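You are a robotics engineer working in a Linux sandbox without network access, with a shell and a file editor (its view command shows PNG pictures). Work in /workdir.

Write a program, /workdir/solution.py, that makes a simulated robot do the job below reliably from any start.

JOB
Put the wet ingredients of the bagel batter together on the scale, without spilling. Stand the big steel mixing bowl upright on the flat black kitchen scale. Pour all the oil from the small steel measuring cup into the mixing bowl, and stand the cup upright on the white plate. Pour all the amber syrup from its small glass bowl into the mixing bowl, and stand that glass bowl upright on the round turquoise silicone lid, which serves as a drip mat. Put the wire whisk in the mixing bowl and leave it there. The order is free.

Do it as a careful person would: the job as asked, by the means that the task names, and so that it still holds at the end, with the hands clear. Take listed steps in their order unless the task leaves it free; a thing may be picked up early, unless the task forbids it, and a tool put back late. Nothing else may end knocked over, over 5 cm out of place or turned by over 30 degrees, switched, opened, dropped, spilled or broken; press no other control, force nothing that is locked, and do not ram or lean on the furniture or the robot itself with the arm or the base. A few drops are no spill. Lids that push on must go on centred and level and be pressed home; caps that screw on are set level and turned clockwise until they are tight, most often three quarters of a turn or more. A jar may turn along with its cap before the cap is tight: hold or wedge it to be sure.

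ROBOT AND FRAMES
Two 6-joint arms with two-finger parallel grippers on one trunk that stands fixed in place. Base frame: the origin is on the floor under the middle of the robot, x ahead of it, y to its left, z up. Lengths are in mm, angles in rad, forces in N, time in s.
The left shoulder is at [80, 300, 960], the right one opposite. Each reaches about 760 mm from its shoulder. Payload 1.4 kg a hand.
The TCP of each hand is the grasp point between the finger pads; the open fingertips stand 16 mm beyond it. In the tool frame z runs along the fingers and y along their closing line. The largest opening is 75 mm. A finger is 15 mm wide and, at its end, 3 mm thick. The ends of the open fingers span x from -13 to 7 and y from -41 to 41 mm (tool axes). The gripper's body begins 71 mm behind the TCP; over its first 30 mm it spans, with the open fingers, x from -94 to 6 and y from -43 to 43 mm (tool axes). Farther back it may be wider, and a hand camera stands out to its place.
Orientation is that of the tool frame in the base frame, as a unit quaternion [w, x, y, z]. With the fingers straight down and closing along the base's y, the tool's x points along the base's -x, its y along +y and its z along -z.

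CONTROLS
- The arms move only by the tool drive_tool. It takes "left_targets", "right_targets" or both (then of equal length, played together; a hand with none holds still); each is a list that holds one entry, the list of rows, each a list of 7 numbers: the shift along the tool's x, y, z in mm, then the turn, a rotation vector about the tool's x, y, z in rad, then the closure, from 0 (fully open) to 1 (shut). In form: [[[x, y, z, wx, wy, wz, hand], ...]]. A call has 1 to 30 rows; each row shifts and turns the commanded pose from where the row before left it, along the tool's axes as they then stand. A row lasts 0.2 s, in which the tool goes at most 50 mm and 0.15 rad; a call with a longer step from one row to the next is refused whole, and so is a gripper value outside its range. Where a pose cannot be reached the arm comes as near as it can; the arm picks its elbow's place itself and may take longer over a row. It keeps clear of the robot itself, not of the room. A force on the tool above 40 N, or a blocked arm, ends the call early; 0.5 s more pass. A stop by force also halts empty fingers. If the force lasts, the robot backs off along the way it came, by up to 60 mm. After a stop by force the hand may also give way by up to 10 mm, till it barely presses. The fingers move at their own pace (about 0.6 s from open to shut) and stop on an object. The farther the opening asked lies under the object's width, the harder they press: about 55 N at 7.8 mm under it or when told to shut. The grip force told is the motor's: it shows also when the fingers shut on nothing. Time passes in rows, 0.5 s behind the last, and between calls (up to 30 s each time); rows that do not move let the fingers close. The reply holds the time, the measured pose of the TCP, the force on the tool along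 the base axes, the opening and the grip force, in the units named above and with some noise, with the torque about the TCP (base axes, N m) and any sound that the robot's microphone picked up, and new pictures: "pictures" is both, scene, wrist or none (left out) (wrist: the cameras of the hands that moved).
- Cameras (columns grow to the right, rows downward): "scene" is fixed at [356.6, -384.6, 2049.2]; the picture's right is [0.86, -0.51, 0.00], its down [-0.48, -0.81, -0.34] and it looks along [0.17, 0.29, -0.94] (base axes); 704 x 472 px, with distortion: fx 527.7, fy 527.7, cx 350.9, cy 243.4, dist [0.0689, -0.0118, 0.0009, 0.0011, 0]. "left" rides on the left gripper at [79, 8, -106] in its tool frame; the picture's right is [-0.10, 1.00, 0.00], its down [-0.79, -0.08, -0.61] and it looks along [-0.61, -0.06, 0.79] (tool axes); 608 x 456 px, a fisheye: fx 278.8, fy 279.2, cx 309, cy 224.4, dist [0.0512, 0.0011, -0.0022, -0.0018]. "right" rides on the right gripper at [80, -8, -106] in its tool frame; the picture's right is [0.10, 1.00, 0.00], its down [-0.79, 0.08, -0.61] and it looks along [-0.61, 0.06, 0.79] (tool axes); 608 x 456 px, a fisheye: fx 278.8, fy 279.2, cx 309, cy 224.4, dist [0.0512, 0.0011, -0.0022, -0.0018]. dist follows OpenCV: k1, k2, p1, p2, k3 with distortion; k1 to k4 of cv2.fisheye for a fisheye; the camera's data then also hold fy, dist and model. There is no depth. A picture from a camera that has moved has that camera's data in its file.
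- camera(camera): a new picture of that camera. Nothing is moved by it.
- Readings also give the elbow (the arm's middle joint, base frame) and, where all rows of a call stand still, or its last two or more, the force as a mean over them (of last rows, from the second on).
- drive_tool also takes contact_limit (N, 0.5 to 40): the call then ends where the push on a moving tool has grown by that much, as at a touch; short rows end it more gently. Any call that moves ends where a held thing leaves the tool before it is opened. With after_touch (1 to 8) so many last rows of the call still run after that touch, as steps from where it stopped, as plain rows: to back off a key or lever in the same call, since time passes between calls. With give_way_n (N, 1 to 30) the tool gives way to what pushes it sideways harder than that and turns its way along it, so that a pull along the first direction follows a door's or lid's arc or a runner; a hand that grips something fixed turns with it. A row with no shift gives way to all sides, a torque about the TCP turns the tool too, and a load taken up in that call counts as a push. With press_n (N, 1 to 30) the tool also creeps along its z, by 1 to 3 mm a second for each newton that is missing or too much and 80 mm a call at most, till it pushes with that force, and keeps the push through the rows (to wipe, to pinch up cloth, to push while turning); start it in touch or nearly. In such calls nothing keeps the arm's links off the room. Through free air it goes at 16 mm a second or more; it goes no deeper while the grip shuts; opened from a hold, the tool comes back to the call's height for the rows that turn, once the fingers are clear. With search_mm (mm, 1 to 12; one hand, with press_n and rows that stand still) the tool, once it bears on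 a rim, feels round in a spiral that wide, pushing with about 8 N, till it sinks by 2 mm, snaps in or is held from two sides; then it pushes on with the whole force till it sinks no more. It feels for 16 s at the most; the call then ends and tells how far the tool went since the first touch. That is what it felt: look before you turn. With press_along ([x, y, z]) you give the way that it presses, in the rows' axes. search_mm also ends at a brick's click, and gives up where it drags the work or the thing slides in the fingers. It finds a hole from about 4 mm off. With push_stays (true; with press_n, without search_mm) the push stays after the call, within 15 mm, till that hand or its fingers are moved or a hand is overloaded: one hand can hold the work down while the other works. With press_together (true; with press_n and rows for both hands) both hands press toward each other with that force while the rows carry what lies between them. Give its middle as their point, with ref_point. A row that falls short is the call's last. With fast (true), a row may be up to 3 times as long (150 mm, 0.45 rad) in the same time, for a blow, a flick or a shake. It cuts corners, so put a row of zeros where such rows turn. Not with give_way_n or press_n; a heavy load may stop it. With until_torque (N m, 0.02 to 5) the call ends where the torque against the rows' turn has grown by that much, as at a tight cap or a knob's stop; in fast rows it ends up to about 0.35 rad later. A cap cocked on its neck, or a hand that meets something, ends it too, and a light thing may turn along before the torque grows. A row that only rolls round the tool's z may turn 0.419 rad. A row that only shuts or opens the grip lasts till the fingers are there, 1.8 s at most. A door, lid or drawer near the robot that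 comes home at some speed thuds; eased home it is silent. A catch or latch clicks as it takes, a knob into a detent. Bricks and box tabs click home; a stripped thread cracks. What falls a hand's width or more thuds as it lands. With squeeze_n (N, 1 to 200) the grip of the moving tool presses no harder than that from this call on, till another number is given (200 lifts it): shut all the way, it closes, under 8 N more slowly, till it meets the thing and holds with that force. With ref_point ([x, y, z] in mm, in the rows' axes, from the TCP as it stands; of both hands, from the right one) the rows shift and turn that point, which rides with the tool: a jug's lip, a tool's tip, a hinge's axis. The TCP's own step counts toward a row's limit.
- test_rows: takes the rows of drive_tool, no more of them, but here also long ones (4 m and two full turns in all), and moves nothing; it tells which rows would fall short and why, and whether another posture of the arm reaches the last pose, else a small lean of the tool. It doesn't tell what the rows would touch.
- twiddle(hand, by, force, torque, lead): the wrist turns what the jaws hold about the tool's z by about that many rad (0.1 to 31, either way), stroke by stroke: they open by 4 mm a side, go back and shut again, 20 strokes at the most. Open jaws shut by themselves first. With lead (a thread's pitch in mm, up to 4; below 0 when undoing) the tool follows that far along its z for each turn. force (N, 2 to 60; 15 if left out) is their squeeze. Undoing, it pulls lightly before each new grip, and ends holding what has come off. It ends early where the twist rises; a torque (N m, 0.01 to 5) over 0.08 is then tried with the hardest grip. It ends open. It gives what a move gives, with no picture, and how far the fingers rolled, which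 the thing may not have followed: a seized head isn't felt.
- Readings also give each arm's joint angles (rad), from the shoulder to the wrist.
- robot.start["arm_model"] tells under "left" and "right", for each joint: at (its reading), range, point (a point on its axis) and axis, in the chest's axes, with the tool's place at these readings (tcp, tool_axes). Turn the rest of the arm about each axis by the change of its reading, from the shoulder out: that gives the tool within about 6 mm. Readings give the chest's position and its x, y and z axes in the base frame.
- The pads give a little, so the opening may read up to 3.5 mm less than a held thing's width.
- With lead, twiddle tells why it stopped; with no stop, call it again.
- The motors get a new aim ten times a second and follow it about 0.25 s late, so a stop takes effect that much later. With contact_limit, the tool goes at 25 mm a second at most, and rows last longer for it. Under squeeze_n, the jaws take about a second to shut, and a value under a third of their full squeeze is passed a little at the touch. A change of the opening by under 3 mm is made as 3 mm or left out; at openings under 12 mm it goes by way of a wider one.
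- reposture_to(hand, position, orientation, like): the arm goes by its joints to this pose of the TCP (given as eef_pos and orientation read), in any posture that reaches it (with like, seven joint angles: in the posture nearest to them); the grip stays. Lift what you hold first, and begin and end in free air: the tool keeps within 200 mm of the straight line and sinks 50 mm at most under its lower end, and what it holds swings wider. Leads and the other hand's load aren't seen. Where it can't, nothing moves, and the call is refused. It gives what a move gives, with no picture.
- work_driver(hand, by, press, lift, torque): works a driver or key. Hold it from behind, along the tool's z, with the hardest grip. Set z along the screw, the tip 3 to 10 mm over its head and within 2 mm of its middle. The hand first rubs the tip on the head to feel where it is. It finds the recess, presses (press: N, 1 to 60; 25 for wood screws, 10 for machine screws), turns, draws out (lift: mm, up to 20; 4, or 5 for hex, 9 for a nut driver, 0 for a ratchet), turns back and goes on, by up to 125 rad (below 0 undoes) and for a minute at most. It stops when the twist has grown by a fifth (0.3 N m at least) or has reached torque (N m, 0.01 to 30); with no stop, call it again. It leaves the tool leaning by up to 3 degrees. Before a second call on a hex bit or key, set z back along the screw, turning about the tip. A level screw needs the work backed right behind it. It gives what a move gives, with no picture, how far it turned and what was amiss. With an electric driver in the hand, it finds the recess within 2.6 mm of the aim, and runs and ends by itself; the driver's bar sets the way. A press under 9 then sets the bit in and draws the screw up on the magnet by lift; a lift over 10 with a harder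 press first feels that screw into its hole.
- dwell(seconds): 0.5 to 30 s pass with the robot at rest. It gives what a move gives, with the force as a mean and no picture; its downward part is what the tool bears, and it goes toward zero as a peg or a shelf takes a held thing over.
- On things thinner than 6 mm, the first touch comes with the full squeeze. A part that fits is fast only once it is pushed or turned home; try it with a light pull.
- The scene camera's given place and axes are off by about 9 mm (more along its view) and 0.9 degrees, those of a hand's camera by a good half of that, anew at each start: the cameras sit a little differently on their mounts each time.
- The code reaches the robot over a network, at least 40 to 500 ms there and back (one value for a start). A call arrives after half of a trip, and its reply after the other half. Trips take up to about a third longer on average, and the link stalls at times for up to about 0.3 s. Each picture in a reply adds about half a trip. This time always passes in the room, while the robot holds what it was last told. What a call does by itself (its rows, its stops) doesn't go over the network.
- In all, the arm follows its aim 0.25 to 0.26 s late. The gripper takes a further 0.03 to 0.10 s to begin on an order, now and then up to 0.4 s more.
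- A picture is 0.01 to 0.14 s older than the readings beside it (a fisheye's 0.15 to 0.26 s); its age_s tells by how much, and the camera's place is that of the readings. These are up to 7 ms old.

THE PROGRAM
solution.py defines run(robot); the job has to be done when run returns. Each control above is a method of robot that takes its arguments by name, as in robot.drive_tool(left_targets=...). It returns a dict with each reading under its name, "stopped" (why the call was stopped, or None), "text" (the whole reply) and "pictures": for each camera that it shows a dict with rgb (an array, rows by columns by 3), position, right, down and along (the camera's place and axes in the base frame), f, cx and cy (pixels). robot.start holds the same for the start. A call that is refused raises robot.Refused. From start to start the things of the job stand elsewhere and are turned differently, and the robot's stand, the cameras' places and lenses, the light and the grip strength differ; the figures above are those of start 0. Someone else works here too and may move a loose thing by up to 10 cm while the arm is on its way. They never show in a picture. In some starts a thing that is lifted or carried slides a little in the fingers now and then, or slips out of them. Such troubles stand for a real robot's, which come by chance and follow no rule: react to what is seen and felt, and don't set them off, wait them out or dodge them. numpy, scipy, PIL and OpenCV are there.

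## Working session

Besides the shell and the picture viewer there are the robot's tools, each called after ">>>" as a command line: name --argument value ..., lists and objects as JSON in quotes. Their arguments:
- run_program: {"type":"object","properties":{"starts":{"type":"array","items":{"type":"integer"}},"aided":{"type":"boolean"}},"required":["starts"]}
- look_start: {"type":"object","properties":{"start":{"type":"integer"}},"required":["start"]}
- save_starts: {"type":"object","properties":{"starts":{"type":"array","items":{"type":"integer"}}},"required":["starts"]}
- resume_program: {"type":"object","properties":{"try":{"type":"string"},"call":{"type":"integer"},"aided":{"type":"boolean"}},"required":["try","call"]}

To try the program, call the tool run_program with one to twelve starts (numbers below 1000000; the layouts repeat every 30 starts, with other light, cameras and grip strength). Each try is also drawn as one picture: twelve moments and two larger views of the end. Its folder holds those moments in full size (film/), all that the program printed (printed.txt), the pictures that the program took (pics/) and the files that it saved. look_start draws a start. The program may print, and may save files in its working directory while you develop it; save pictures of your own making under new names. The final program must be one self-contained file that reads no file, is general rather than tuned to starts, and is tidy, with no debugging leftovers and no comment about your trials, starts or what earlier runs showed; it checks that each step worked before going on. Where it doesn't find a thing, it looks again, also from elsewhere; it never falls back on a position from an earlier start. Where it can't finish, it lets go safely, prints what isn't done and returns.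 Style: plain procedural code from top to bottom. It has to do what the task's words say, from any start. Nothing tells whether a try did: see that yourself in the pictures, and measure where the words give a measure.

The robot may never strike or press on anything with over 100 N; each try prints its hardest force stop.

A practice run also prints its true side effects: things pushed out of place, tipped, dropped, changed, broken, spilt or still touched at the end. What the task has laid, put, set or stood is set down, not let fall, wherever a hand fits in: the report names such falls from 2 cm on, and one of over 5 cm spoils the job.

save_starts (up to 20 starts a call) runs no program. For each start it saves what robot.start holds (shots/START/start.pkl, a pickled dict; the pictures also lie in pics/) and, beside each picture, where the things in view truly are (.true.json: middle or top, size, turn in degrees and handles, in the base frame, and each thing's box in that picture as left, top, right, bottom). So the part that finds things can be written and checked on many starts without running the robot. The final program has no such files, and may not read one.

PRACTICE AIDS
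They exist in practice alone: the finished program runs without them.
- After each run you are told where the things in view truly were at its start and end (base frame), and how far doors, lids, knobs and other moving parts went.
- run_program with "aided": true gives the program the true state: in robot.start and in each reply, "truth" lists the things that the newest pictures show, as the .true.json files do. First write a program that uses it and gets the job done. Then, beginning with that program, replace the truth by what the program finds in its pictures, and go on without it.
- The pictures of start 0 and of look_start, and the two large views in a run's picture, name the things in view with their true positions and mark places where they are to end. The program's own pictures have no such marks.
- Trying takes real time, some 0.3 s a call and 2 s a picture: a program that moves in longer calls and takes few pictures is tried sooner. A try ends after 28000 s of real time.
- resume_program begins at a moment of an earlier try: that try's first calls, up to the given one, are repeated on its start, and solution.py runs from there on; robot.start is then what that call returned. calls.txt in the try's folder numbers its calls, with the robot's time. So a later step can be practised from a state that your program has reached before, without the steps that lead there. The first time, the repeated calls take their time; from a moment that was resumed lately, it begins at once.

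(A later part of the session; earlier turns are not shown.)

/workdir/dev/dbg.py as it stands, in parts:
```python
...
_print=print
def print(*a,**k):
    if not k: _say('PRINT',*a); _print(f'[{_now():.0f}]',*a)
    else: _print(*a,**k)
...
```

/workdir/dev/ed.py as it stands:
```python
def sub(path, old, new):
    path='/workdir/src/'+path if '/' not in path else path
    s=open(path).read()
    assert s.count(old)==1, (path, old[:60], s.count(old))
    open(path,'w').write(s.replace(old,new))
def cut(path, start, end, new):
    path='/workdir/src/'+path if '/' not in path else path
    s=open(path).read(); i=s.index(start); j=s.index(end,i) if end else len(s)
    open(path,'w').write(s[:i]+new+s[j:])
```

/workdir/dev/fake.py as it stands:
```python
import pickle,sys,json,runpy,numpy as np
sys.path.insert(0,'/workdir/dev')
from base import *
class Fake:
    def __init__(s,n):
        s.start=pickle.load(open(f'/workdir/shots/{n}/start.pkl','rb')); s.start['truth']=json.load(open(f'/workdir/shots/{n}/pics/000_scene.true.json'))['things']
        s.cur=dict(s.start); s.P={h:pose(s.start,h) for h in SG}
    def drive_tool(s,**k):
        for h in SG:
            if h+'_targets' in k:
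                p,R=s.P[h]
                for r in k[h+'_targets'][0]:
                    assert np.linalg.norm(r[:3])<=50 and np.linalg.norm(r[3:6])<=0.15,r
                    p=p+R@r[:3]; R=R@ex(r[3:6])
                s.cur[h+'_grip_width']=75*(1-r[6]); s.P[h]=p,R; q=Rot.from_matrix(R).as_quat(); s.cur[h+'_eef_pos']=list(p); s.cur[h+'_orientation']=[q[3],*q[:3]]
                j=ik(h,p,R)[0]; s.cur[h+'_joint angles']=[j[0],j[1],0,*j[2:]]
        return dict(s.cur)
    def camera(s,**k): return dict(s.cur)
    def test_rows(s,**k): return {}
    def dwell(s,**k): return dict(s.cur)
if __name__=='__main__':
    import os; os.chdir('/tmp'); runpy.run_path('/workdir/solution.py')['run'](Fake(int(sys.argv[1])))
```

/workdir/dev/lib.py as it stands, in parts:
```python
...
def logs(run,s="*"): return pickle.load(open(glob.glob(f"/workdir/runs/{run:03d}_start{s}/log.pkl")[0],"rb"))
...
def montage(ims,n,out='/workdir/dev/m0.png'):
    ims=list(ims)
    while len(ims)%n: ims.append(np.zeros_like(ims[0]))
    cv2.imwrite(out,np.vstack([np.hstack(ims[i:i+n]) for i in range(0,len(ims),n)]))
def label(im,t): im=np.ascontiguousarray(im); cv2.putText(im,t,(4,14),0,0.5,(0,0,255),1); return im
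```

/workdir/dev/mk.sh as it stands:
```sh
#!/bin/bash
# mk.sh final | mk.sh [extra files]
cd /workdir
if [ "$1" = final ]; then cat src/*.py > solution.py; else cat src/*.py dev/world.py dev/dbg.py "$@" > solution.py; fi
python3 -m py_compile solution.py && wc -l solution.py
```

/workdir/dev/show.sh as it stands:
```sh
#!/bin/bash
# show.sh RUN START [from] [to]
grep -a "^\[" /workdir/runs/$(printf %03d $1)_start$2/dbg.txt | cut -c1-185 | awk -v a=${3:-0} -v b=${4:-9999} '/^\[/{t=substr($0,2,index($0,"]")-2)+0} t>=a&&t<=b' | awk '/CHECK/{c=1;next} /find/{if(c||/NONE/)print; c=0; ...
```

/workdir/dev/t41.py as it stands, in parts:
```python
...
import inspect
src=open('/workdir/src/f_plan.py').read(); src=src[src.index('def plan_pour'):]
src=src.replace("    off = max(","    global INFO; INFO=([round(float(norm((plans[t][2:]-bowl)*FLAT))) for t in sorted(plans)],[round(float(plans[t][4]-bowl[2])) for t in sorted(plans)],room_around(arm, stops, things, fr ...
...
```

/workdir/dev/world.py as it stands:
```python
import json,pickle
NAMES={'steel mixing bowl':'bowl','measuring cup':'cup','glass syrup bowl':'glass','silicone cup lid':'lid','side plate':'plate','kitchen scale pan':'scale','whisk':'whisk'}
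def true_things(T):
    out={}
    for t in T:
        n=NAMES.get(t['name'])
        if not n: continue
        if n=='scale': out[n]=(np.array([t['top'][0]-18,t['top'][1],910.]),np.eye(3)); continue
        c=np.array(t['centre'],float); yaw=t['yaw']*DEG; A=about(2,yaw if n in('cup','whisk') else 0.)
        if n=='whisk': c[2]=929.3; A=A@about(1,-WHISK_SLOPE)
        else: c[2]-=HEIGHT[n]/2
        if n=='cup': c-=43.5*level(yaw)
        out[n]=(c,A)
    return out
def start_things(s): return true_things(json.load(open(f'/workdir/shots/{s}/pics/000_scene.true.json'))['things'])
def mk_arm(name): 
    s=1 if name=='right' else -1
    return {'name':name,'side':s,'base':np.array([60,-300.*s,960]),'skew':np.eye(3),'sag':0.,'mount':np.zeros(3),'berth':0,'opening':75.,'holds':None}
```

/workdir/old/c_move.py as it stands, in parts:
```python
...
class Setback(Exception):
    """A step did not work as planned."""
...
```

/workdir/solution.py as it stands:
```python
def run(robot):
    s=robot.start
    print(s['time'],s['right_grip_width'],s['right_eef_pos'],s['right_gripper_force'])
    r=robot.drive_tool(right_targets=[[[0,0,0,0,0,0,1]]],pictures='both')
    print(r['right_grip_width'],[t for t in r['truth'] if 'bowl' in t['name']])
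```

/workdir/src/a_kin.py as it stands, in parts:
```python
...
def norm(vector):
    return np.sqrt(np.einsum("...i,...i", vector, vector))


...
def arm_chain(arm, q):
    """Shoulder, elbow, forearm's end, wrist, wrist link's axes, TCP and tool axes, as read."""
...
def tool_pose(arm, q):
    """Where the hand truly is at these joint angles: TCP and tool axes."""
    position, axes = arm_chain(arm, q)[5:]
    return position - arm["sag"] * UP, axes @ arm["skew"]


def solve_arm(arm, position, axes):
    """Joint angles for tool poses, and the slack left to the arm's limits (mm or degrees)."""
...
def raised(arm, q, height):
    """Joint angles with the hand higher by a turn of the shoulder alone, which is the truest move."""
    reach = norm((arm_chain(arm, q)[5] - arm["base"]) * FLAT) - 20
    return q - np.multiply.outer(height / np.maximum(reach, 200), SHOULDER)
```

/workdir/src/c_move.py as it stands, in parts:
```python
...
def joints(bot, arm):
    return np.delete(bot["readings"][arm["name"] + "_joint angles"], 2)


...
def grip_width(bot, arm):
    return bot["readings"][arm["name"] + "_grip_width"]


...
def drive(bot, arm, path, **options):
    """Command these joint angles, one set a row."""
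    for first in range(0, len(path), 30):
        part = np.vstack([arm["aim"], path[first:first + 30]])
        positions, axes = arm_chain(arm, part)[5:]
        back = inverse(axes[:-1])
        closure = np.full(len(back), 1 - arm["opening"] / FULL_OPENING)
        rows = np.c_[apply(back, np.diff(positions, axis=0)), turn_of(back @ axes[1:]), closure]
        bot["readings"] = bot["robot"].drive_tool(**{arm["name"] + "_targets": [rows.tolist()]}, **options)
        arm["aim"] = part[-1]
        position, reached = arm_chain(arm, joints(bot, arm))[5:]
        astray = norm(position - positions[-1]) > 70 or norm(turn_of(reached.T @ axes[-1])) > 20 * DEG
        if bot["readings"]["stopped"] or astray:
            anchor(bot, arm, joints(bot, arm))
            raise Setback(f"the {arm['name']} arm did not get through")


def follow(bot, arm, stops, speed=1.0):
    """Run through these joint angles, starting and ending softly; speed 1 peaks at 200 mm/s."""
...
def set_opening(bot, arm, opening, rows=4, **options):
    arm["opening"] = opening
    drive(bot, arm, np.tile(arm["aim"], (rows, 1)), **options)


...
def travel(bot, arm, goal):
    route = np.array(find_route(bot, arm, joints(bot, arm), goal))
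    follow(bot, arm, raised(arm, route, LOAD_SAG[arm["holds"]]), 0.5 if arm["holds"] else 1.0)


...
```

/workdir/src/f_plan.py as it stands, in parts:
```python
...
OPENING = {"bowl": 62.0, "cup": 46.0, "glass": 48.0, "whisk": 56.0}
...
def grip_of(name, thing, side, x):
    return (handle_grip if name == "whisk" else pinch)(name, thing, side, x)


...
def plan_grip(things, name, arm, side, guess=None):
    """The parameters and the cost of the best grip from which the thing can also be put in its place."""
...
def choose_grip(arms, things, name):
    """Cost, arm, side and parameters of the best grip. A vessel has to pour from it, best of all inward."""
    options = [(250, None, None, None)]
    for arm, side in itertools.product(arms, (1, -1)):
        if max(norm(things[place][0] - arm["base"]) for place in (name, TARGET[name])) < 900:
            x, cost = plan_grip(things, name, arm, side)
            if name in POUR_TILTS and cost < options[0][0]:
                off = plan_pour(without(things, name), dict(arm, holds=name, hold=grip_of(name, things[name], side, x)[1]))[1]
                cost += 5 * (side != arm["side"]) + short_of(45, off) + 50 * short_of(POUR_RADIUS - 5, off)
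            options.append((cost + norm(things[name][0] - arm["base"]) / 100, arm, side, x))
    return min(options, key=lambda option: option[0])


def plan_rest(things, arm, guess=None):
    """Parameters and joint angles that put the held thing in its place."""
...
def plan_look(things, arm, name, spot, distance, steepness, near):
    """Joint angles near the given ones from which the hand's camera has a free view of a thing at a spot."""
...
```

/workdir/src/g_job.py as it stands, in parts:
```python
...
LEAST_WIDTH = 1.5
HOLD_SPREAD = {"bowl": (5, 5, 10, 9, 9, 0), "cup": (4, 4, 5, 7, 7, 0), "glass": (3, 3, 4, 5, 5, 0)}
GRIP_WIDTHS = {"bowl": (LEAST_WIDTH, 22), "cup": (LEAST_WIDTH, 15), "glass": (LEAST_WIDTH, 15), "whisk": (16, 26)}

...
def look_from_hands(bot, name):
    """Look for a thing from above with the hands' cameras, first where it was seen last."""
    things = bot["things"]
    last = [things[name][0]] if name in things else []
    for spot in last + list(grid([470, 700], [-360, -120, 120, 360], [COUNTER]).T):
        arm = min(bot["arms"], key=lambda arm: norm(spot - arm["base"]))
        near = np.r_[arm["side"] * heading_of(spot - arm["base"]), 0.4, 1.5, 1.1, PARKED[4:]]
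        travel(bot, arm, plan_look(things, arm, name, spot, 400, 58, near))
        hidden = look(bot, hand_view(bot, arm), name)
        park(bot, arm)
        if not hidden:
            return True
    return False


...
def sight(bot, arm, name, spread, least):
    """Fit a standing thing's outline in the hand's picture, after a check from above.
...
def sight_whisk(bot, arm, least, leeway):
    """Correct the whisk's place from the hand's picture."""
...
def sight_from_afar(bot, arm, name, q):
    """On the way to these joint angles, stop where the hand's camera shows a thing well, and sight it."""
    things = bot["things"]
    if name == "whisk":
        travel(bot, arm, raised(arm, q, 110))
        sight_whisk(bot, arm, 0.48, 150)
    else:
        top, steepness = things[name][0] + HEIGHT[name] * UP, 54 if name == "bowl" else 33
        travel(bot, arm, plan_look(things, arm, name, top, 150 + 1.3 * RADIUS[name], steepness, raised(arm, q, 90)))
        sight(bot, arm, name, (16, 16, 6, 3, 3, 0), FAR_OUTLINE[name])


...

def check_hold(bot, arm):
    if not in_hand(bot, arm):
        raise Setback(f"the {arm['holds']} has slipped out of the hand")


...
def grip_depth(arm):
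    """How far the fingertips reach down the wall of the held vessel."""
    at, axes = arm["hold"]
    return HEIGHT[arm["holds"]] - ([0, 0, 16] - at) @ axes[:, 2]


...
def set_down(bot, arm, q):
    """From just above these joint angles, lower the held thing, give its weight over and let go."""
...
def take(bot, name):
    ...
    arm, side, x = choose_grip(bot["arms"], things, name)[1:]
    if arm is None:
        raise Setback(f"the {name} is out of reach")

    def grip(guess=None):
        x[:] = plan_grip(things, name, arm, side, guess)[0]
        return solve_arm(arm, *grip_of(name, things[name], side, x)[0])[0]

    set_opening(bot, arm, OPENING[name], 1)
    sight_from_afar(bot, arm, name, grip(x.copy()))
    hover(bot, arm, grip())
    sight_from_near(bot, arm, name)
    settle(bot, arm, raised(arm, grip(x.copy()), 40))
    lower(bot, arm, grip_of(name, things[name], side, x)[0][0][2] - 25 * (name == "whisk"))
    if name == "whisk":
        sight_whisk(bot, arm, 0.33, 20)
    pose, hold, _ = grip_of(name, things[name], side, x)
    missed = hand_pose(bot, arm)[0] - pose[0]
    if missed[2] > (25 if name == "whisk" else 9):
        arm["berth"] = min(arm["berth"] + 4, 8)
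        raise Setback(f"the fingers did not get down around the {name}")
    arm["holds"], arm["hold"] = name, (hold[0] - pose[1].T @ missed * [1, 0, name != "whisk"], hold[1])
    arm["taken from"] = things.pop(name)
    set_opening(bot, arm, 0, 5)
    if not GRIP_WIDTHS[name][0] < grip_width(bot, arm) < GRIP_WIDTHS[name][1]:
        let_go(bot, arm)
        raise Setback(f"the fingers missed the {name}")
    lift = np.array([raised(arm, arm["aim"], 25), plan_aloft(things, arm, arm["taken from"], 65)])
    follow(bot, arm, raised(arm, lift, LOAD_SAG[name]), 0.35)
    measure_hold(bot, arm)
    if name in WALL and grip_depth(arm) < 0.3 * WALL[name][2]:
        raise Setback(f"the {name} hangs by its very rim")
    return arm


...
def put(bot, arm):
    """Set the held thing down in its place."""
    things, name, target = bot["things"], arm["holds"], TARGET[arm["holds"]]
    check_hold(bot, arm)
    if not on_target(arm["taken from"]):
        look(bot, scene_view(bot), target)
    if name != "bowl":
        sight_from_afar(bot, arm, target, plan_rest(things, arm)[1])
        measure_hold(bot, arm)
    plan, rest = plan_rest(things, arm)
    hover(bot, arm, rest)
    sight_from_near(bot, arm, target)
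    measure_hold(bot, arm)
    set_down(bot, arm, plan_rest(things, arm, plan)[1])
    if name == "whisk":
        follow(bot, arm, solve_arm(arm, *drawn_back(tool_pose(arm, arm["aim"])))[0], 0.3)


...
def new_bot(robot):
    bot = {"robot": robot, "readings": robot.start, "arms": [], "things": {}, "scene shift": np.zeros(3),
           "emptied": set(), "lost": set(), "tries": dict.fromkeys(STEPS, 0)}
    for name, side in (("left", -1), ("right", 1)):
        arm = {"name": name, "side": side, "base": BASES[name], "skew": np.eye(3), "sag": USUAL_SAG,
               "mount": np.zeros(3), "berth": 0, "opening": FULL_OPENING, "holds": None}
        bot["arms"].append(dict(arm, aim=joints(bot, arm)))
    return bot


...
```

View /workdir/dev/m0.png

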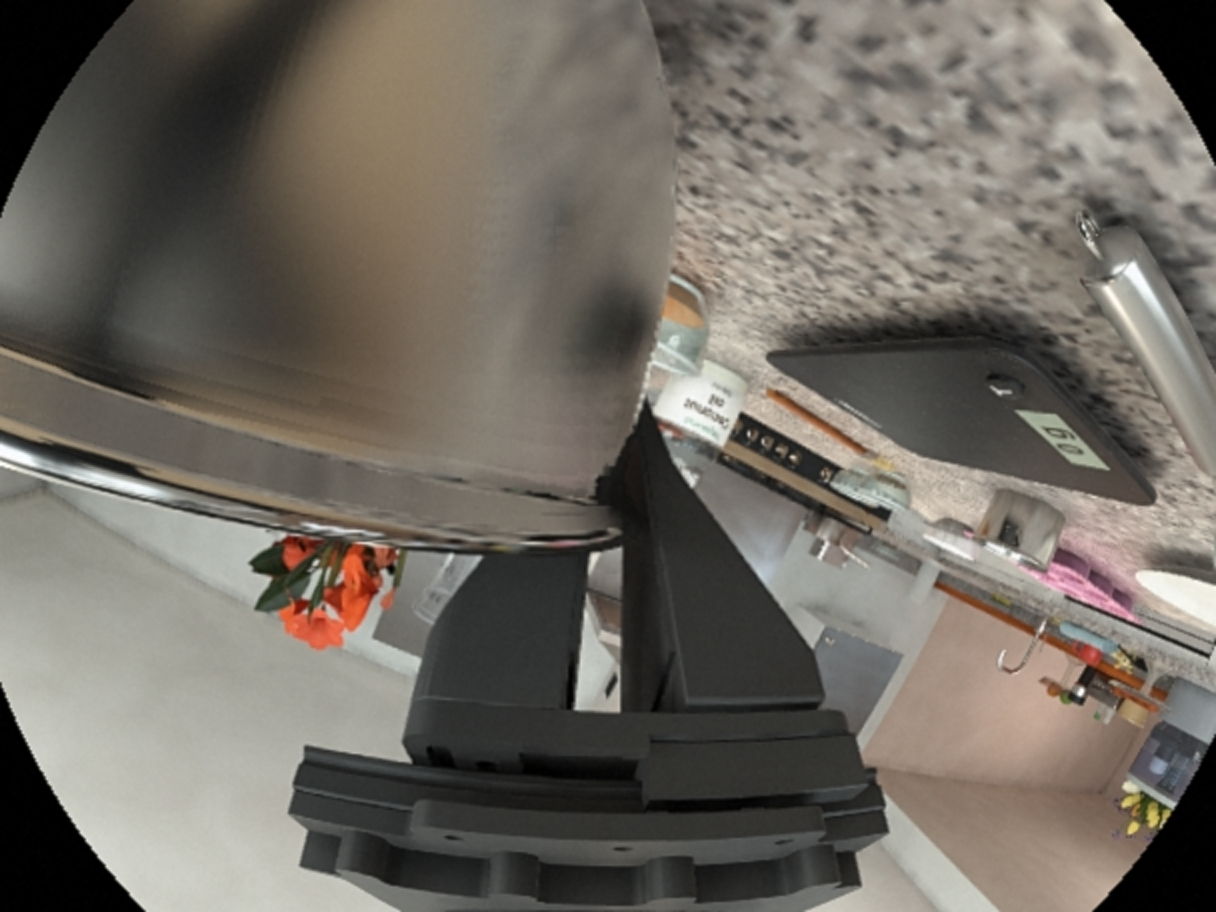

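```bash
cd /workdir; cat dev/e9.py; cat > dev/e10.py <<'E'

def run(robot):
    bot=new_bot(robot); arm=bot['arms'][1]; arm['opening']=0
    for i in range(9):
        try: follow(bot,arm,raised(arm,arm['aim'],13),0.35)
        except Setback as e: _print(e)
        set_opening(bot,arm,0,1,pictures='scene')
        r=bot['readings']; t=[t for t in r['truth'] if 'mixing' in t['name']][0]
        _print(r['time'],r['right_grip_width'],r['right_gripper_force'],r['right_eef_pos'],r['right_wrist_force'],t['centre'],t['tilt'],t['yaw'])
E
dev/mk.sh dev/e10.py
```

```text
def run(robot):
    robot=_Robot(robot); bot=new_bot(robot); r=bot['arms'][1]; r['opening']=56
    def shot(tag):
        set_opening(bot,r,56,1,pictures='both'); T=bot['readings'].get('truth',[])
        _print(tag,(joints(bot,r)/DEG).round(1),hand_pose(bot,r)[0].round(),hand_pose(bot,r)[1].round(2).tolist(),grip_width(bot,r),[(t['name'],t['centre'],t['yaw'],t['tilt']) for t in T if t['name'] in('whisk','steel mixing bowl')])
    shot('now')
1501 solution.py
```

>>> resume_program --try "035_start45" --call 26 --aided true

```text
start 45: the program ran to its end; ended at 105 s after 18 calls; force stops 0; side effects: mixing bowl is still touched; picture: runs/037_start45/film.png
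truly, at the start (base frame, mm): steel mixing bowl middle [488.0, -287.0, 972.0], turned -170.0 degrees; kitchen scale pan top [628.0, 40.0, 928.0], turned -90.0 degrees; measuring cup middle [732.0, 260.0, 936.0], turned 0.0 degrees; side plate middle [504.0, 365.0, 920.0], turned 9.0 degrees; glass syrup bowl middle [725.0, -119.0, 935.0], turned -37.0 degrees; silicone cup lid middle [720.0, -250.0, 920.0], turned -90.0 degrees; whisk middle [440.0, 50.0, 937.0], turned 90.0 degrees; kitchen scale tare button middle [524.0, -15.0, 929.0], slid to -0.0 (shut 0.0, open 2.0); kitchen scale middle [610.0, 40.0, 919.0], turned -90.0 degrees; baking unit top drawer middle [609.0, 350.0, 723.0], slid to 0.0 (shut 0.0, open 380.0)
truly, at the end (base frame, mm): steel mixing bowl middle [469.0, -285.0, 1041.0], turned -169.0 degrees; kitchen scale pan top [628.0, 40.0, 928.0], turned -90.0 degrees; measuring cup middle [732.0, 260.0, 936.0], turned 0.0 degrees; side plate middle [504.0, 365.0, 920.0], turned 9.0 degrees; glass syrup bowl middle [725.0, -119.0, 935.0], turned -37.0 degrees; silicone cup lid middle [720.0, -250.0, 920.0], turned -90.0 degrees; whisk middle [440.0, 50.0, 937.0], turned 90.0 degrees; kitchen scale tare button middle [524.0, -15.0, 929.0], slid to -0.0 (shut 0.0, open 2.0); kitchen scale middle [610.0, 40.0, 919.0], turned -90.0 degrees
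truly, parts that move: kitchen scale tare button slides from 0 (shut) to 2 (open) mm: -0 at the start, -0 to -0 on the way, -0 at the end; baking unit top drawer slides from 0 (shut) to 380 (open) mm: 0 at the start, 0 to 0 on the way, 0 at the end
89.5 6.2 58.0 [475.2, -164.4, 1027.9] [1.6, -0.2, -2.6] [492.0, -287.0, 973.0] 1 -168.0
91.5 6.2 57.8 [470.8, -163.0, 1032.6] [2.3, 0.4, -2.8] [488.0, -283.0, 974.0] 1 -168.0
93.4 6.2 57.8 [465.6, -162.8, 1041.0] [2.5, 2.3, -3.6] [483.0, -280.0, 978.0] 3 -168.0
95.4 6.2 58.2 [462.3, -163.9, 1052.0] [2.7, 0.5, -2.7] [481.0, -280.0, 987.0] 5 -168.0
97.4 6.2 58.0 [458.8, -165.6, 1063.7] [3.7, 1.5, -1.3] [478.0, -281.0, 998.0] 6 -168.0
99.4 6.2 58.0 [454.9, -167.9, 1076.2] [2.9, 2.6, -1.2] [476.0, -282.0, 1008.0] 8 -168.0
101.4 6.2 58.0 [451.7, -170.4, 1087.7] [2.7, 2.3, -2.0] [474.0, -283.0, 1019.0] 10 -168.0
103.4 6.2 58.1 [447.4, -173.1, 1099.8] [2.3, 0.8, -3.6] [472.0, -284.0, 1030.0] 11 -168.0
105.4 6.2 58.1 [443.0, -174.6, 1112.1] [3.7, 1.3, -1.8] [469.0, -285.0, 1041.0] 13 -169.0
```

```bash
cd /workdir; dev/show.sh 35 56 555 730; grep -n "^\(19[0-9]\|20[0-9]\) " runs/035_start56/calls.txt; dev/show.sh 35 42 450 570
```

```text
[555.1]   ** TRUE MOVE cup [ 13.  -3. -46.] to [515. 193. 916.] {'yaw': 10.0, 'tilt': 0, : [916.0, 968.0]}
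[555.1] TAKE whisk call 191
[555.1] GRIP whisk 18.0 right -1 [  3.  -1. -45.  74.]
[579.6]   handle 0.70 shift [11. -6.] err [ 1. -4.]
[585.6]   settle 1 calls, off [ 0.6 -0.4 -0.8] 0.1 deg
[586.6]   handle 0.64 shift [-1.  0.] err [ 0. -4.]
[589.1]   settle 1 calls, off [0.6 1.3 0.6] 0.5 deg
[595.9]   lower 4 calls, left 18.8 lag 31.2
[596.9]   handle 0.53 shift [4. 2.] err [ 4. -2.]
[599.6] STOPPED drive_tool stopped in row 11 (right hand): the held thing left the tool; the commanded pose is now the measured one
[603.1]   ANCHOR aim [-1. 17. 81. 78. 87. 92.] read [-1. 17. 82. 77. 87. 92.] time: 603.1
[604.0] PRINT Setback: the right arm did not get through
[604.0] LET_GO right call 206
[604.0]   width 0.0
[613.7]   ** TRUE MOVE whisk [-5. -7.  0.] to [ 435. -157.  929.] {'yaw': 88.0, 'tilt': 0, : [910.0, 963.0]}
[613.7]     leaning 0.23
[613.7] TAKE whisk call 211
[613.7] GRIP whisk 17.9 right -1 [  3.  -2.  -8. -12.]
[635.5]   handle 0.69 shift [ 3. -5.] err [ 1. -3.]
[641.1]   settle 1 calls, off [ 0.5 -1.  -0.1] 0.2 deg
[642.0]   handle 0.66 shift [-1.  2.] err [-0. -2.]
[645.6]   settle 2 calls, off [0.4 0.7 1.2] 0.3 deg
[652.5]   lower 4 calls, left 19.5 lag 30.8
[653.4]   handle 0.52 shift [ 3. -0.] err [ 3. -2.]
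[655.8] STOPPED drive_tool stopped in row 9 (right hand): the held thing left the tool; the commanded pose is now the measured one
[658.7]   ANCHOR aim [-2. 15. 83. 80. 89. 95.] read [-2. 17. 86. 76. 89. 93.] time: 658.7
[659.7] PRINT Setback: the right arm did not get through
[659.7] LET_GO right call 227
[659.7]   width 0.0
[669.3]   ** TRUE MOVE whisk [-5. -1.  0.] to [ 430. -158.  929.] {'yaw': 85.0, 'tilt': 0, : [910.0, 963.0]}
[669.3]     leaning 0.23
[669.3] TAKE whisk call 232
[669.3] GRIP whisk 17.8 right -1 [  2.  -2. -62. -20.]
[693.4]   handle 0.69 shift [ 2. -7.] err [-0. -5.]
[698.9]   settle 1 calls, off [-0.2  0.6  0.1] 0.2 deg
[699.8]   handle 0.65 shift [-1.  1.] err [-1. -4.]
[704.7]   settle 3 calls, off [-0.6 -0.2 -0.8] 0.6 deg
[711.5]   lower 4 calls, left 19.0 lag 29.0
[712.5]   handle 0.56 shift [5. 2.] err [ 4. -2.]
[718.0] PUT right call 248
[723.3]   find radi bowl match 0.87 edge 0.64 at [ 633. -167.  928.] err [ 2. -9.  0.] moved [ 2. -1.  0.]
[725.0]   sight bowl 0.51 shift [2. 8. 0.] skew [-0.1 -0.5 -0.5] sag 5.6 err [ 2. -0.  0.]
190:190 555.1 s reposture_to
191:191 555.3 s camera
192:192 574.3 s drive_tool
193:193 578.7 s drive_tool
194:194 579.6 s drive_tool
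195:195 584.3 s drive_tool
196:196 585.6 s drive_tool
197:197 586.6 s drive_tool
198:198 589.1 s drive_tool
199:199 591.1 s drive_tool
200:200 593.0 s drive_tool
201:201 594.6 s drive_tool
202:202 595.9 s drive_tool
203:203 596.9 s drive_tool
204:204 599.6 s drive_tool
205:205 603.1 s drive_tool
206:206 604.0 s reposture_to
207:207 606.2 s drive_tool
208:208 608.8 s drive_tool
209:209 612.7 s drive_tool
[454.6]   ** TRUE MOVE cup [  3.  -5. -42.] to [512. 262. 916.] {'yaw': 8.0, 'tilt': 0, : [916.0, 968.0]}
[454.6] TAKE whisk call 152
[454.6] GRIP whisk 19.1 right -1 [  1.  -2.  -6. -31.]
[477.0]   handle 0.68 shift [-3.  3.] err [1. 2.]
[482.2]   settle 1 calls, off [-1.  -0.4 -1.6] 0.5 deg
[483.1]   handle 0.61 shift [ 5. -1.] err [6. 1.]
[486.6]   settle 2 calls, off [-0.2 -0.6 -0.6] 0.5 deg
[492.7]   lower 4 calls, left 18.0 lag 26.1
[493.6]   handle 0.50 shift [-3.  0.] err [4. 1.]
[495.9] STOPPED drive_tool stopped in row 12 (right hand): the held thing left the tool; the commanded pose is now the measured one
[498.9]   ANCHOR aim [ 16.  20.  77.  81.  89. 109.] read [ 16.  21.  77.  81.  89. 109.] time: 498.9
[499.8] PRINT Setback: the right arm did not get through
[499.8] LET_GO right call 168
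[499.8]   width 0.0
[509.1]   ** TRUE MOVE whisk [-20. -11.   0.] to [420. -61. 929.] {'yaw': 84.0, 'tilt': 0, : [910.0, 963.0]}
[509.1]     leaning 0.21
[509.1] TAKE whisk call 173
[509.1] GRIP whisk 18.8 right -1 [  1.   2. -26. -29.]
[532.7]   handle 0.65 shift [-1.  6.] err [1. 3.]
[538.0]   settle 1 calls, off [-0.2 -1.  -1. ] 0.2 deg
[538.8]   handle 0.60 shift [ 2. -1.] err [4. 2.]
[544.4]   settle 4 calls, off [0.2 0.5 1.8] 0.5 deg
[550.8]   lower 4 calls, left 19.0 lag 23.7
[551.6]   handle 0.42 shift [-1. -1.] err [3. 1.]
[557.0] PUT right call 190
```

```bash
cd /workdir; cat > dev/e10.py <<'E'

def run(robot):
    bot=new_bot(robot); arm=bot['arms'][1]; arm['opening']=0
    def shot():
        set_opening(bot,arm,0,1,pictures='both')
        r=bot['readings']; t=[t for t in r['truth'] if 'whisk' in t['name']][0]
        _print(r['time'],r['right_grip_width'],r['right_gripper_force'],r['right_eef_pos'],r['right_wrist_force'],t['centre'],t['tilt'],t['yaw'],t['foot_top_z'])
    shot()
    for i in range(7):
        try: follow(bot,arm,raised(arm,arm['aim'],18),0.35)
        except Setback as e: _print(e, bot['readings']['text'][:100])
        shot()
E
dev/mk.sh dev/e10.py; grep -a "lower" -A1 runs/03[1-5]*/dbg.txt | grep -a -B1 "handle" | grep -a lower | cut -c1-120
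```

```text
1504 solution.py
runs/031_start1/dbg.txt:[710.5]   lower 3 calls, left 20.0 lag 17.4
runs/031_start11/dbg.txt:[603.0]   lower 3 calls, left 23.2 lag 27.4
runs/031_start24/dbg.txt:[553.7]   lower 3 calls, left 20.6 lag 21.1
runs/031_start4/dbg.txt:[437.6]   lower 3 calls, left 21.5 lag 22.6
runs/031_start5/dbg.txt:[454.0]   lower 4 calls, left 18.2 lag 24.3
runs/031_start7/dbg.txt:[493.1]   lower 4 calls, left 18.1 lag 28.3
runs/034_start1/dbg.txt:[669.5]   lower 4 calls, left 17.8 lag 25.0
runs/034_start24/dbg.txt:[577.1]   lower 3 calls, left 20.7 lag 15.5
runs/034_start4/dbg.txt:[480.7]   lower 4 calls, left 19.3 lag 30.7
runs/034_start9/dbg.txt:[783.5]   lower 3 calls, left 23.2 lag 26.1
runs/035_start40/dbg.txt:[643.9]   lower 3 calls, left 21.3 lag 23.2
runs/035_start42/dbg.txt:[492.7]   lower 4 calls, left 18.0 lag 26.1
runs/035_start42/dbg.txt:[550.8]   lower 4 calls, left 19.0 lag 23.7
runs/035_start44/dbg.txt:[479.4]   lower 3 calls, left 21.6 lag 27.6
runs/035_start45/dbg.txt:[585.4]   lower 3 calls, left 23.5 lag 25.4
runs/035_start47/dbg.txt:[504.3]   lower 3 calls, left 25.1 lag 31.8
runs/035_start48/dbg.txt:[519.2]   lower 3 calls, left 22.4 lag 24.2
runs/035_start56/dbg.txt:[595.9]   lower 4 calls, left 18.8 lag 31.2
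runs/035_start56/dbg.txt:[652.5]   lower 4 calls, left 19.5 lag 30.8
runs/035_start56/dbg.txt:[711.5]   lower 4 calls, left 19.0 lag 29.0
```

>>> resume_program --try "035_start56" --call 204 --aided true

```text
start 56: the program ran to its end; ended at 621 s after 16 calls; force stops 0; side effects: none; picture: runs/038_start56/film.png
truly, at the start (base frame, mm): steel mixing bowl middle [492.0, -509.0, 972.0], turned -174.0 degrees; kitchen scale pan top [628.0, -160.0, 928.0], turned -90.0 degrees; measuring cup middle [732.0, 60.0, 936.0], turned 0.0 degrees; side plate middle [504.0, 192.0, 920.0], turned -166.0 degrees; glass syrup bowl middle [786.0, -263.0, 935.0], turned 16.0 degrees; silicone cup lid middle [719.0, -502.0, 920.0], turned -96.0 degrees; whisk middle [440.0, -150.0, 937.0], turned 90.0 degrees; baking unit top drawer middle [609.0, 150.0, 723.0], slid to 0.0 (shut 0.0, open 380.0); bowl cupboard drawer middle [609.0, -475.0, 734.0], slid to 0.0 (shut 0.0, open 380.0)
truly, at the end (base frame, mm): steel mixing bowl middle [631.0, -158.0, 990.0], turned -174.0 degrees; kitchen scale pan top [628.0, -160.0, 928.0], turned -90.0 degrees; measuring cup middle [558.0, 201.0, 942.0], turned 10.0 degrees; side plate middle [504.0, 192.0, 920.0], turned -166.0 degrees; glass syrup bowl middle [713.0, -503.0, 955.0], turned -22.0 degrees; silicone cup lid middle [721.0, -503.0, 920.0], turned -96.0 degrees; whisk middle [435.0, -155.0, 937.0], turned 92.0 degrees; kitchen scale tare button middle [524.0, -215.0, 929.0], slid to -0.0 (shut 0.0, open 2.0); kitchen scale middle [610.0, -160.0, 919.0], turned -90.0 degrees; bowl cupboard drawer middle [609.0, -475.0, 734.0], slid to 0.0 (shut 0.0, open 380.0)
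truly, parts that move: baking unit top drawer slides from 0 (shut) to 380 (open) mm: 0 at the start, 0 to 0 on the way, 0 at the end; bowl cupboard drawer slides from 0 (shut) to 380 (open) mm: 0 at the start, 0 to 0 on the way, 0 at the end; kitchen scale tare button slides from 0 (shut) to 2 (open) mm: -0 at the start, -0 to -0 on the way, -0 at the end
600.6 20.0 50.2 [440.7, -253.9, 924.4] [-4.0, -1.6, 12.1] [438.0, -150.0, 937.0] 0 90.0 [910.0, 964.0]
603.4 20.0 50.1 [440.3, -253.7, 925.7] [2.9, -1.8, 7.1] [438.0, -150.0, 937.0] 1 90.0 [910.0, 964.0]
606.2 20.0 50.2 [440.9, -252.8, 927.1] [4.8, -0.7, 1.0] [438.0, -149.0, 937.0] 2 90.0 [909.0, 965.0]
608.9 20.0 50.2 [440.5, -253.9, 941.4] [3.0, -0.6, -0.3] [436.0, -150.0, 949.0] 5 90.0 [917.0, 981.0]
611.7 20.0 50.3 [440.5, -253.9, 958.5] [2.8, 0.4, -0.7] [436.0, -150.0, 965.0] 8 90.0 [932.0, 998.0]
the right arm did not get through time: 614.4
left_eef_pos: [254.1, 480.8, 1220.6]
left_orientation: [0.462, -0.321, 0.806, 0.182]
lef
615.4 0.0 38.8 [438.6, -254.3, 975.6] [-0.1, -0.4, -0.4] [435.0, -155.0, 937.0] 0 92.0 [910.0, 963.0]
618.1 0.0 38.3 [438.1, -254.1, 990.1] [2.0, -0.4, 0.6] [435.0, -155.0, 937.0] 0 92.0 [910.0, 963.0]
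620.9 0.0 38.5 [436.0, -253.9, 1006.6] [0.8, 0.3, 0.0] [435.0, -155.0, 937.0] 0 92.0 [910.0, 963.0]
```

```bash
cd /workdir; ls runs/038_start56/pics | tail -40 | grep right.png; python3 - <<'E'
exec(open('/workdir/dev/lib.py').read())
fs=sorted(glob.glob('/workdir/runs/038_start56/pics/*right.png'))[-8:]
ims=[label(cv2.resize(cv2.imread(f)[110:338,157:461],None,fx=2,fy=2,interpolation=cv2.INTER_CUBIC),f[-13:]) for f in (fs[0],fs[2],fs[3],fs[4])]
montage(ims,2)
E
```

```text
244_right.png
246_right.png
248_right.png
250_right.png
252_right.png
255_right.png
257_right.png
259_right.png
```

View /workdir/dev/m0.png

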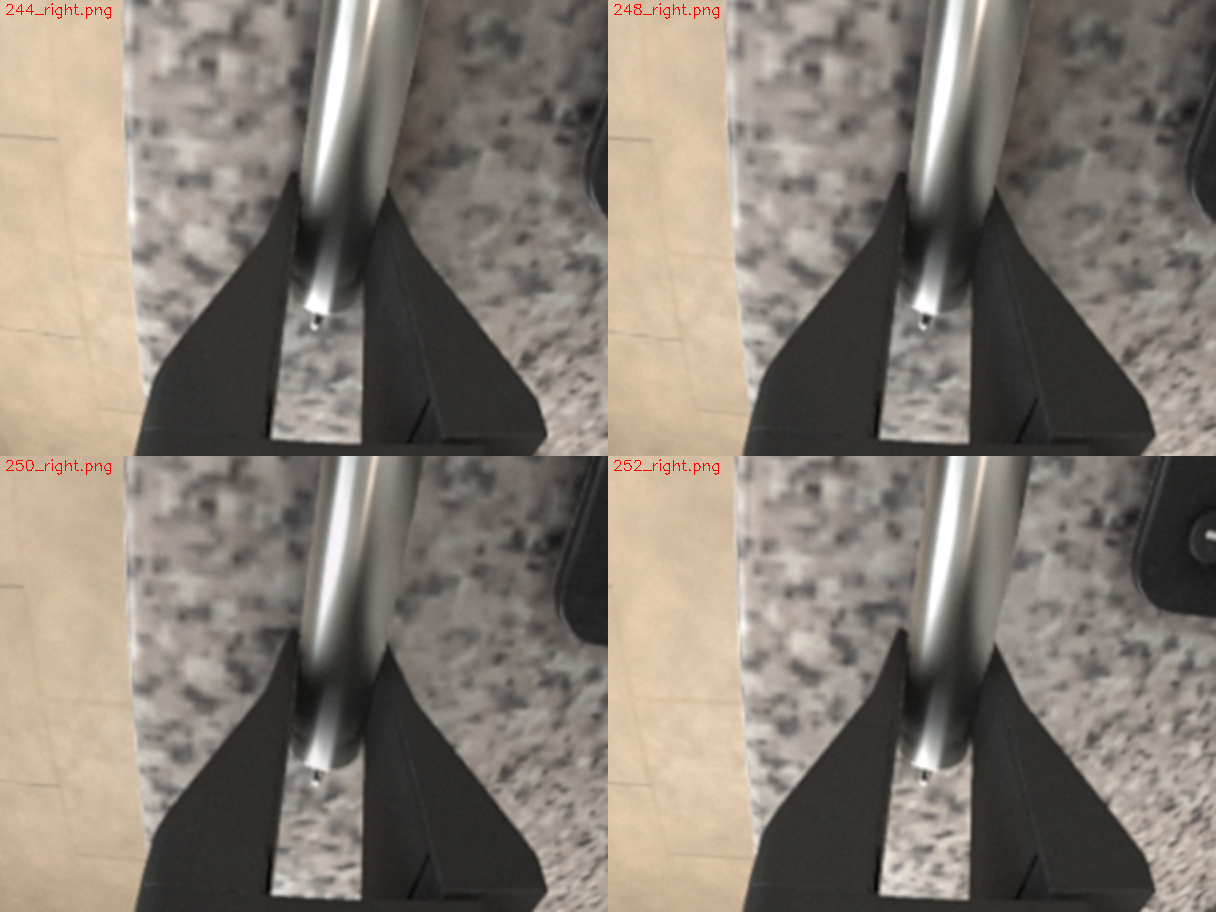

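```bash
cd /workdir; python3 - <<'E'
exec(open('/workdir/dev/ed.py').read())
sub('g_job.py','GRIP_WIDTHS = {"bowl": (LEAST_WIDTH, 22),','GRIP_WIDTHS = {"bowl": (4, 22),')
sub('g_job.py','sight_whisk(bot, arm, 0.33, 20)','sight_whisk(bot, arm, 0.35, 20)')
sub('g_job.py','''def check_hold(bot, arm):''','''def well_gripped(bot, arm):
    least, most = GRIP_WIDTHS[arm["holds"]]
    return least < grip_width(bot, arm) < most


def check_hold(bot, arm):''')
sub('g_job.py','''    if not GRIP_WIDTHS[name][0] < grip_width(bot, arm) < GRIP_WIDTHS[name][1]:
''','''    if not well_gripped(bot, arm):
''')
sub('g_job.py','''    if name in WALL and grip_depth(arm) < 0.3 * WALL[name][2]:
        raise Setback(f"the {name} hangs by its very rim")
''','''    if not well_gripped(bot, arm) or name in WALL and grip_depth(arm) < 0.3 * WALL[name][2]:
        raise Setback(f"the {name} hangs by its very edge")
''')
sub('c_move.py','''raise Setback(f"the {arm['name']} arm did not get through")''','''raise Setback(f"the {arm['name']} arm: {stopped or 'it did not get through'}")''')
sub('c_move.py','''        position, reached = arm_chain(arm, joints(bot, arm))[5:]
''','''        stopped, (position, reached) = bot["readings"]["stopped"], arm_chain(arm, joints(bot, arm))[5:]
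''')
sub('c_move.py','''if bot["readings"]["stopped"] or astray:''','''if stopped or astray:''')
E
cat > dev/t65.py <<'E'
exec(open('/workdir/dev/lib.py').read())
for run,s in ((35,46),(35,56),(35,42),(31,5),(34,4),(34,1),(35,47)):
    L=logs(run,s); t=[e['t'] for e in L if e['kind']=='handle'][0]
    e=[e for e in L if e['kind']=='scene' and e['t']<t][-1]; things=e['things']; arms=e['arms']
    print(run,s,things['whisk'][0],things['whisk'][1][:,0],things['bowl'][0])
    for arm in arms:
        for side in (1,-1):
            x,c=plan_grip(things,'whisk',arm,side)
            q=solve_arm(arm,*grip_of('whisk',things['whisk'],side,x)[0])[0]
            if c<80:
                h=things['whisk'][0]+things['whisk'][1]@WHISK_HANDLE
                a=dict(arm,opening=56); q1=raised(arm,q,110); q2=plan_look(things,a,'whisk',h,240,55,q1)
                def ang(q):
                    p,A=tool_pose(arm,q); v=(h-p-A@[80,0,-106])@A; return round(np.arctan2(-v[0],v[2])/DEG), round(np.arctan2(v[1],v[2])/DEG), round(norm(v))
                print('  ',arm['name'],side,round(c,1),(x[:2]/DEG).round(),ang(q1),ang(q2),((q2-q1)/DEG).round(), 'near',ang(raised(arm,q,50)),ang(q))
E
python3 dev/t65.py
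```

```text
35 46 [443.1  91.1 929.3] [-0.1  1.   0.1] [652.7  85.1 928. ]
   left -1 16.8 [18. -4.] (4, -6, 200) (19, -2, 230) [ 0. -4.  7.  3.  9. 10.] near (14, -3, 152) (27, 0, 115)
   right 1 21.4 [-24.  -2.] (12, 6, 224) (19, -5, 244) [  8.   1.  -4.  15.  15. -26.] near (26, 2, 187) (41, 0, 164)
   right -1 19.9 [-7. -2.] (20, -6, 237) (19, 0, 239) [ -1.  -1.   1.   2.  -3. -10.] near (21, -3, 176) (23, 0, 126)
35 56 [ 438.  -161.   929.3] [0.  1.  0.1] [ 631.5 -166.   928. ]
   right 1 14.4 [-9. -3.] (21, 8, 237) (19, 4, 240) [ 1. -2.  1.  3. -1. -5.] near (31, 4, 192) (43, 0, 160)
   right -1 13.9 [2. 2.] (13, -6, 224) (19, -2, 239) [ 1. -1.  1.  2. -4. -8.] near (18, -2, 168) (24, 0, 122)
35 42 [440.4 -45.4 929.3] [0.  1.  0.1] [624.7 -50.4 928. ]
   left -1 43.6 [ 35. -12.] (-2, -10, 178) (18, 1, 229) [  3.  -7.  10.  14.  10. -33.] near (12, -6, 136) (30, 0, 110)
   right 1 16.0 [-14.  -2.] (17, 7, 232) (19, 0, 238) [  4.   0.  -1.   8.   5. -21.] near (29, 3, 190) (42, 0, 162)
   right -1 14.5 [ 2. -2.] (15, -7, 228) (19, -2, 238) [ 1. -0.  0.  1. -4. -9.] near (18, -3, 169) (24, 0, 121)
31 5 [424.3  26.  929.3] [ 0.2 -1.   0.1] [639.   33.7 928. ]
   left 1 17.2 [-17.   2.] (14, -7, 227) (19, 2, 239) [  7.   2.  -4.  14.   9. -27.] near (27, -3, 188) (42, 0, 163)
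   left -1 18.9 [-12.  -3.] (23, 5, 239) (19, -2, 236) [ -1.   0.  -1.   5.  -0. -10.] near (22, 2, 179) (23, 0, 129)
   right -1 28.6 [18. 16.] (5, 12, 199) (20, 2, 234) [ 3. -4.  7.  8. 11. -2.] near (14, 7, 151) (27, 0, 115)
34 4 [443.3  35.5 929.3] [-0.1  1.   0.1] [655.6  34.  928. ]
   left -1 24.1 [ 21. -12.] (3, -10, 195) (18, -2, 236) [ 1. -3.  3. 10.  7. -7.] near (13, -5, 148) (27, 0, 114)
   right 1 20.0 [-22.   2.] (13, 4, 226) (19, 0, 238) [  7.   1.  -3.   8.  15. -12.] near (26, 1, 188) (41, 0, 164)
   right -1 16.8 [-6.  3.] (19, -4, 235) (19, 0, 241) [ 1. -1. -0.  2. -0. -4.] near (20, -1, 176) (24, 0, 126)
34 1 [ 440.4 -169.3  929.3] [0.  1.  0.1] [ 632.  -152.3  928. ]
   right 1 14.3 [-9. -1.] (21, 7, 238) (19, 2, 239) [ 1. -3.  2.  2.  0. -1.] near (31, 3, 192) (43, 0, 160)
   right -1 14.0 [ 2. -2.] (13, -8, 223) (19, -2, 242) [  1.  -1.  -0.   3.  -5. -11.] near (18, -3, 168) (24, 0, 122)
35 47 [410.5  21.5 929.3] [-0.  -1.   0.1] [647.7  39.1 928. ]
   left 1 17.6 [-18.   2.] (15, -7, 228) (18, -1, 241) [  6.   0.  -3.  10.   9. -19.] near (27, -3, 189) (42, 0, 163)
   left -1 15.2 [-1. -2.] (17, 6, 231) (19, 2, 240) [ 1. -0. -1.  2. -1. -5.] near (19, 2, 172) (24, 0, 123)
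   right -1 35.6 [16. 21.] (5, 14, 197) (19, 3, 238) [  3.  -6.  10.   8.   5. -13.] near (15, 8, 151) (26, 0, 116)
```

```bash
cd /workdir; python3 - <<'E'
exec(open('/workdir/dev/ed.py').read())
cut('g_job.py','''    things = bot["things"]
    if name == "whisk":
        travel(bot, arm, raised(arm, q, 110))''','''        sight(bot, arm, name, (16, 16''','''    things, (at, axes) = bot["things"], bot["things"][name]
    if name == "whisk":
        travel(bot, arm, plan_look(things, arm, name, at + axes @ WHISK_HANDLE, 240, 55, raised(arm, q, 110)))
        sight_whisk(bot, arm, 0.48, 150)
    else:
        top, steepness = at + HEIGHT[name] * UP, 54 if name == "bowl" else 33
        travel(bot, arm, plan_look(things, arm, name, top, 150 + 1.3 * RADIUS[name], steepness, raised(arm, q, 90)))
''')
sub('g_job.py','''    set_opening(bot, arm, OPENING[name], 1)
    sight_from_afar''','''    arm["tried"].append((name, side))
    set_opening(bot, arm, OPENING[name], 1)
    sight_from_afar''')
sub('g_job.py','''    set_down(bot, arm, plan_rest(things, arm, plan)[1])
''','''    set_down(bot, arm, plan_rest(things, arm, plan)[1])
    arm["tried"].clear()
''')
sub('g_job.py','''"holds": None}''','''"holds": None, "tried": []}''')
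sub('f_plan.py','''    """Cost, arm, side and parameters of the best grip. A vessel has to pour from it, best of all inward."""''',
'''    """Cost, arm, side and parameters of the best grip.

    A vessel has to pour from it, best of all inward. A grip that has failed gives way to others.
    """''')
sub('f_plan.py','''            x, cost = plan_grip(things, name, arm, side)
''','''            x, cost = plan_grip(things, name, arm, side)
            cost += 3 * arm["tried"].count((name, side))**2
''')
E
grep -n '"holds"' dev/world.py dev/fake.py | head; dev/mk.sh
```

```text
1503 solution.py
```

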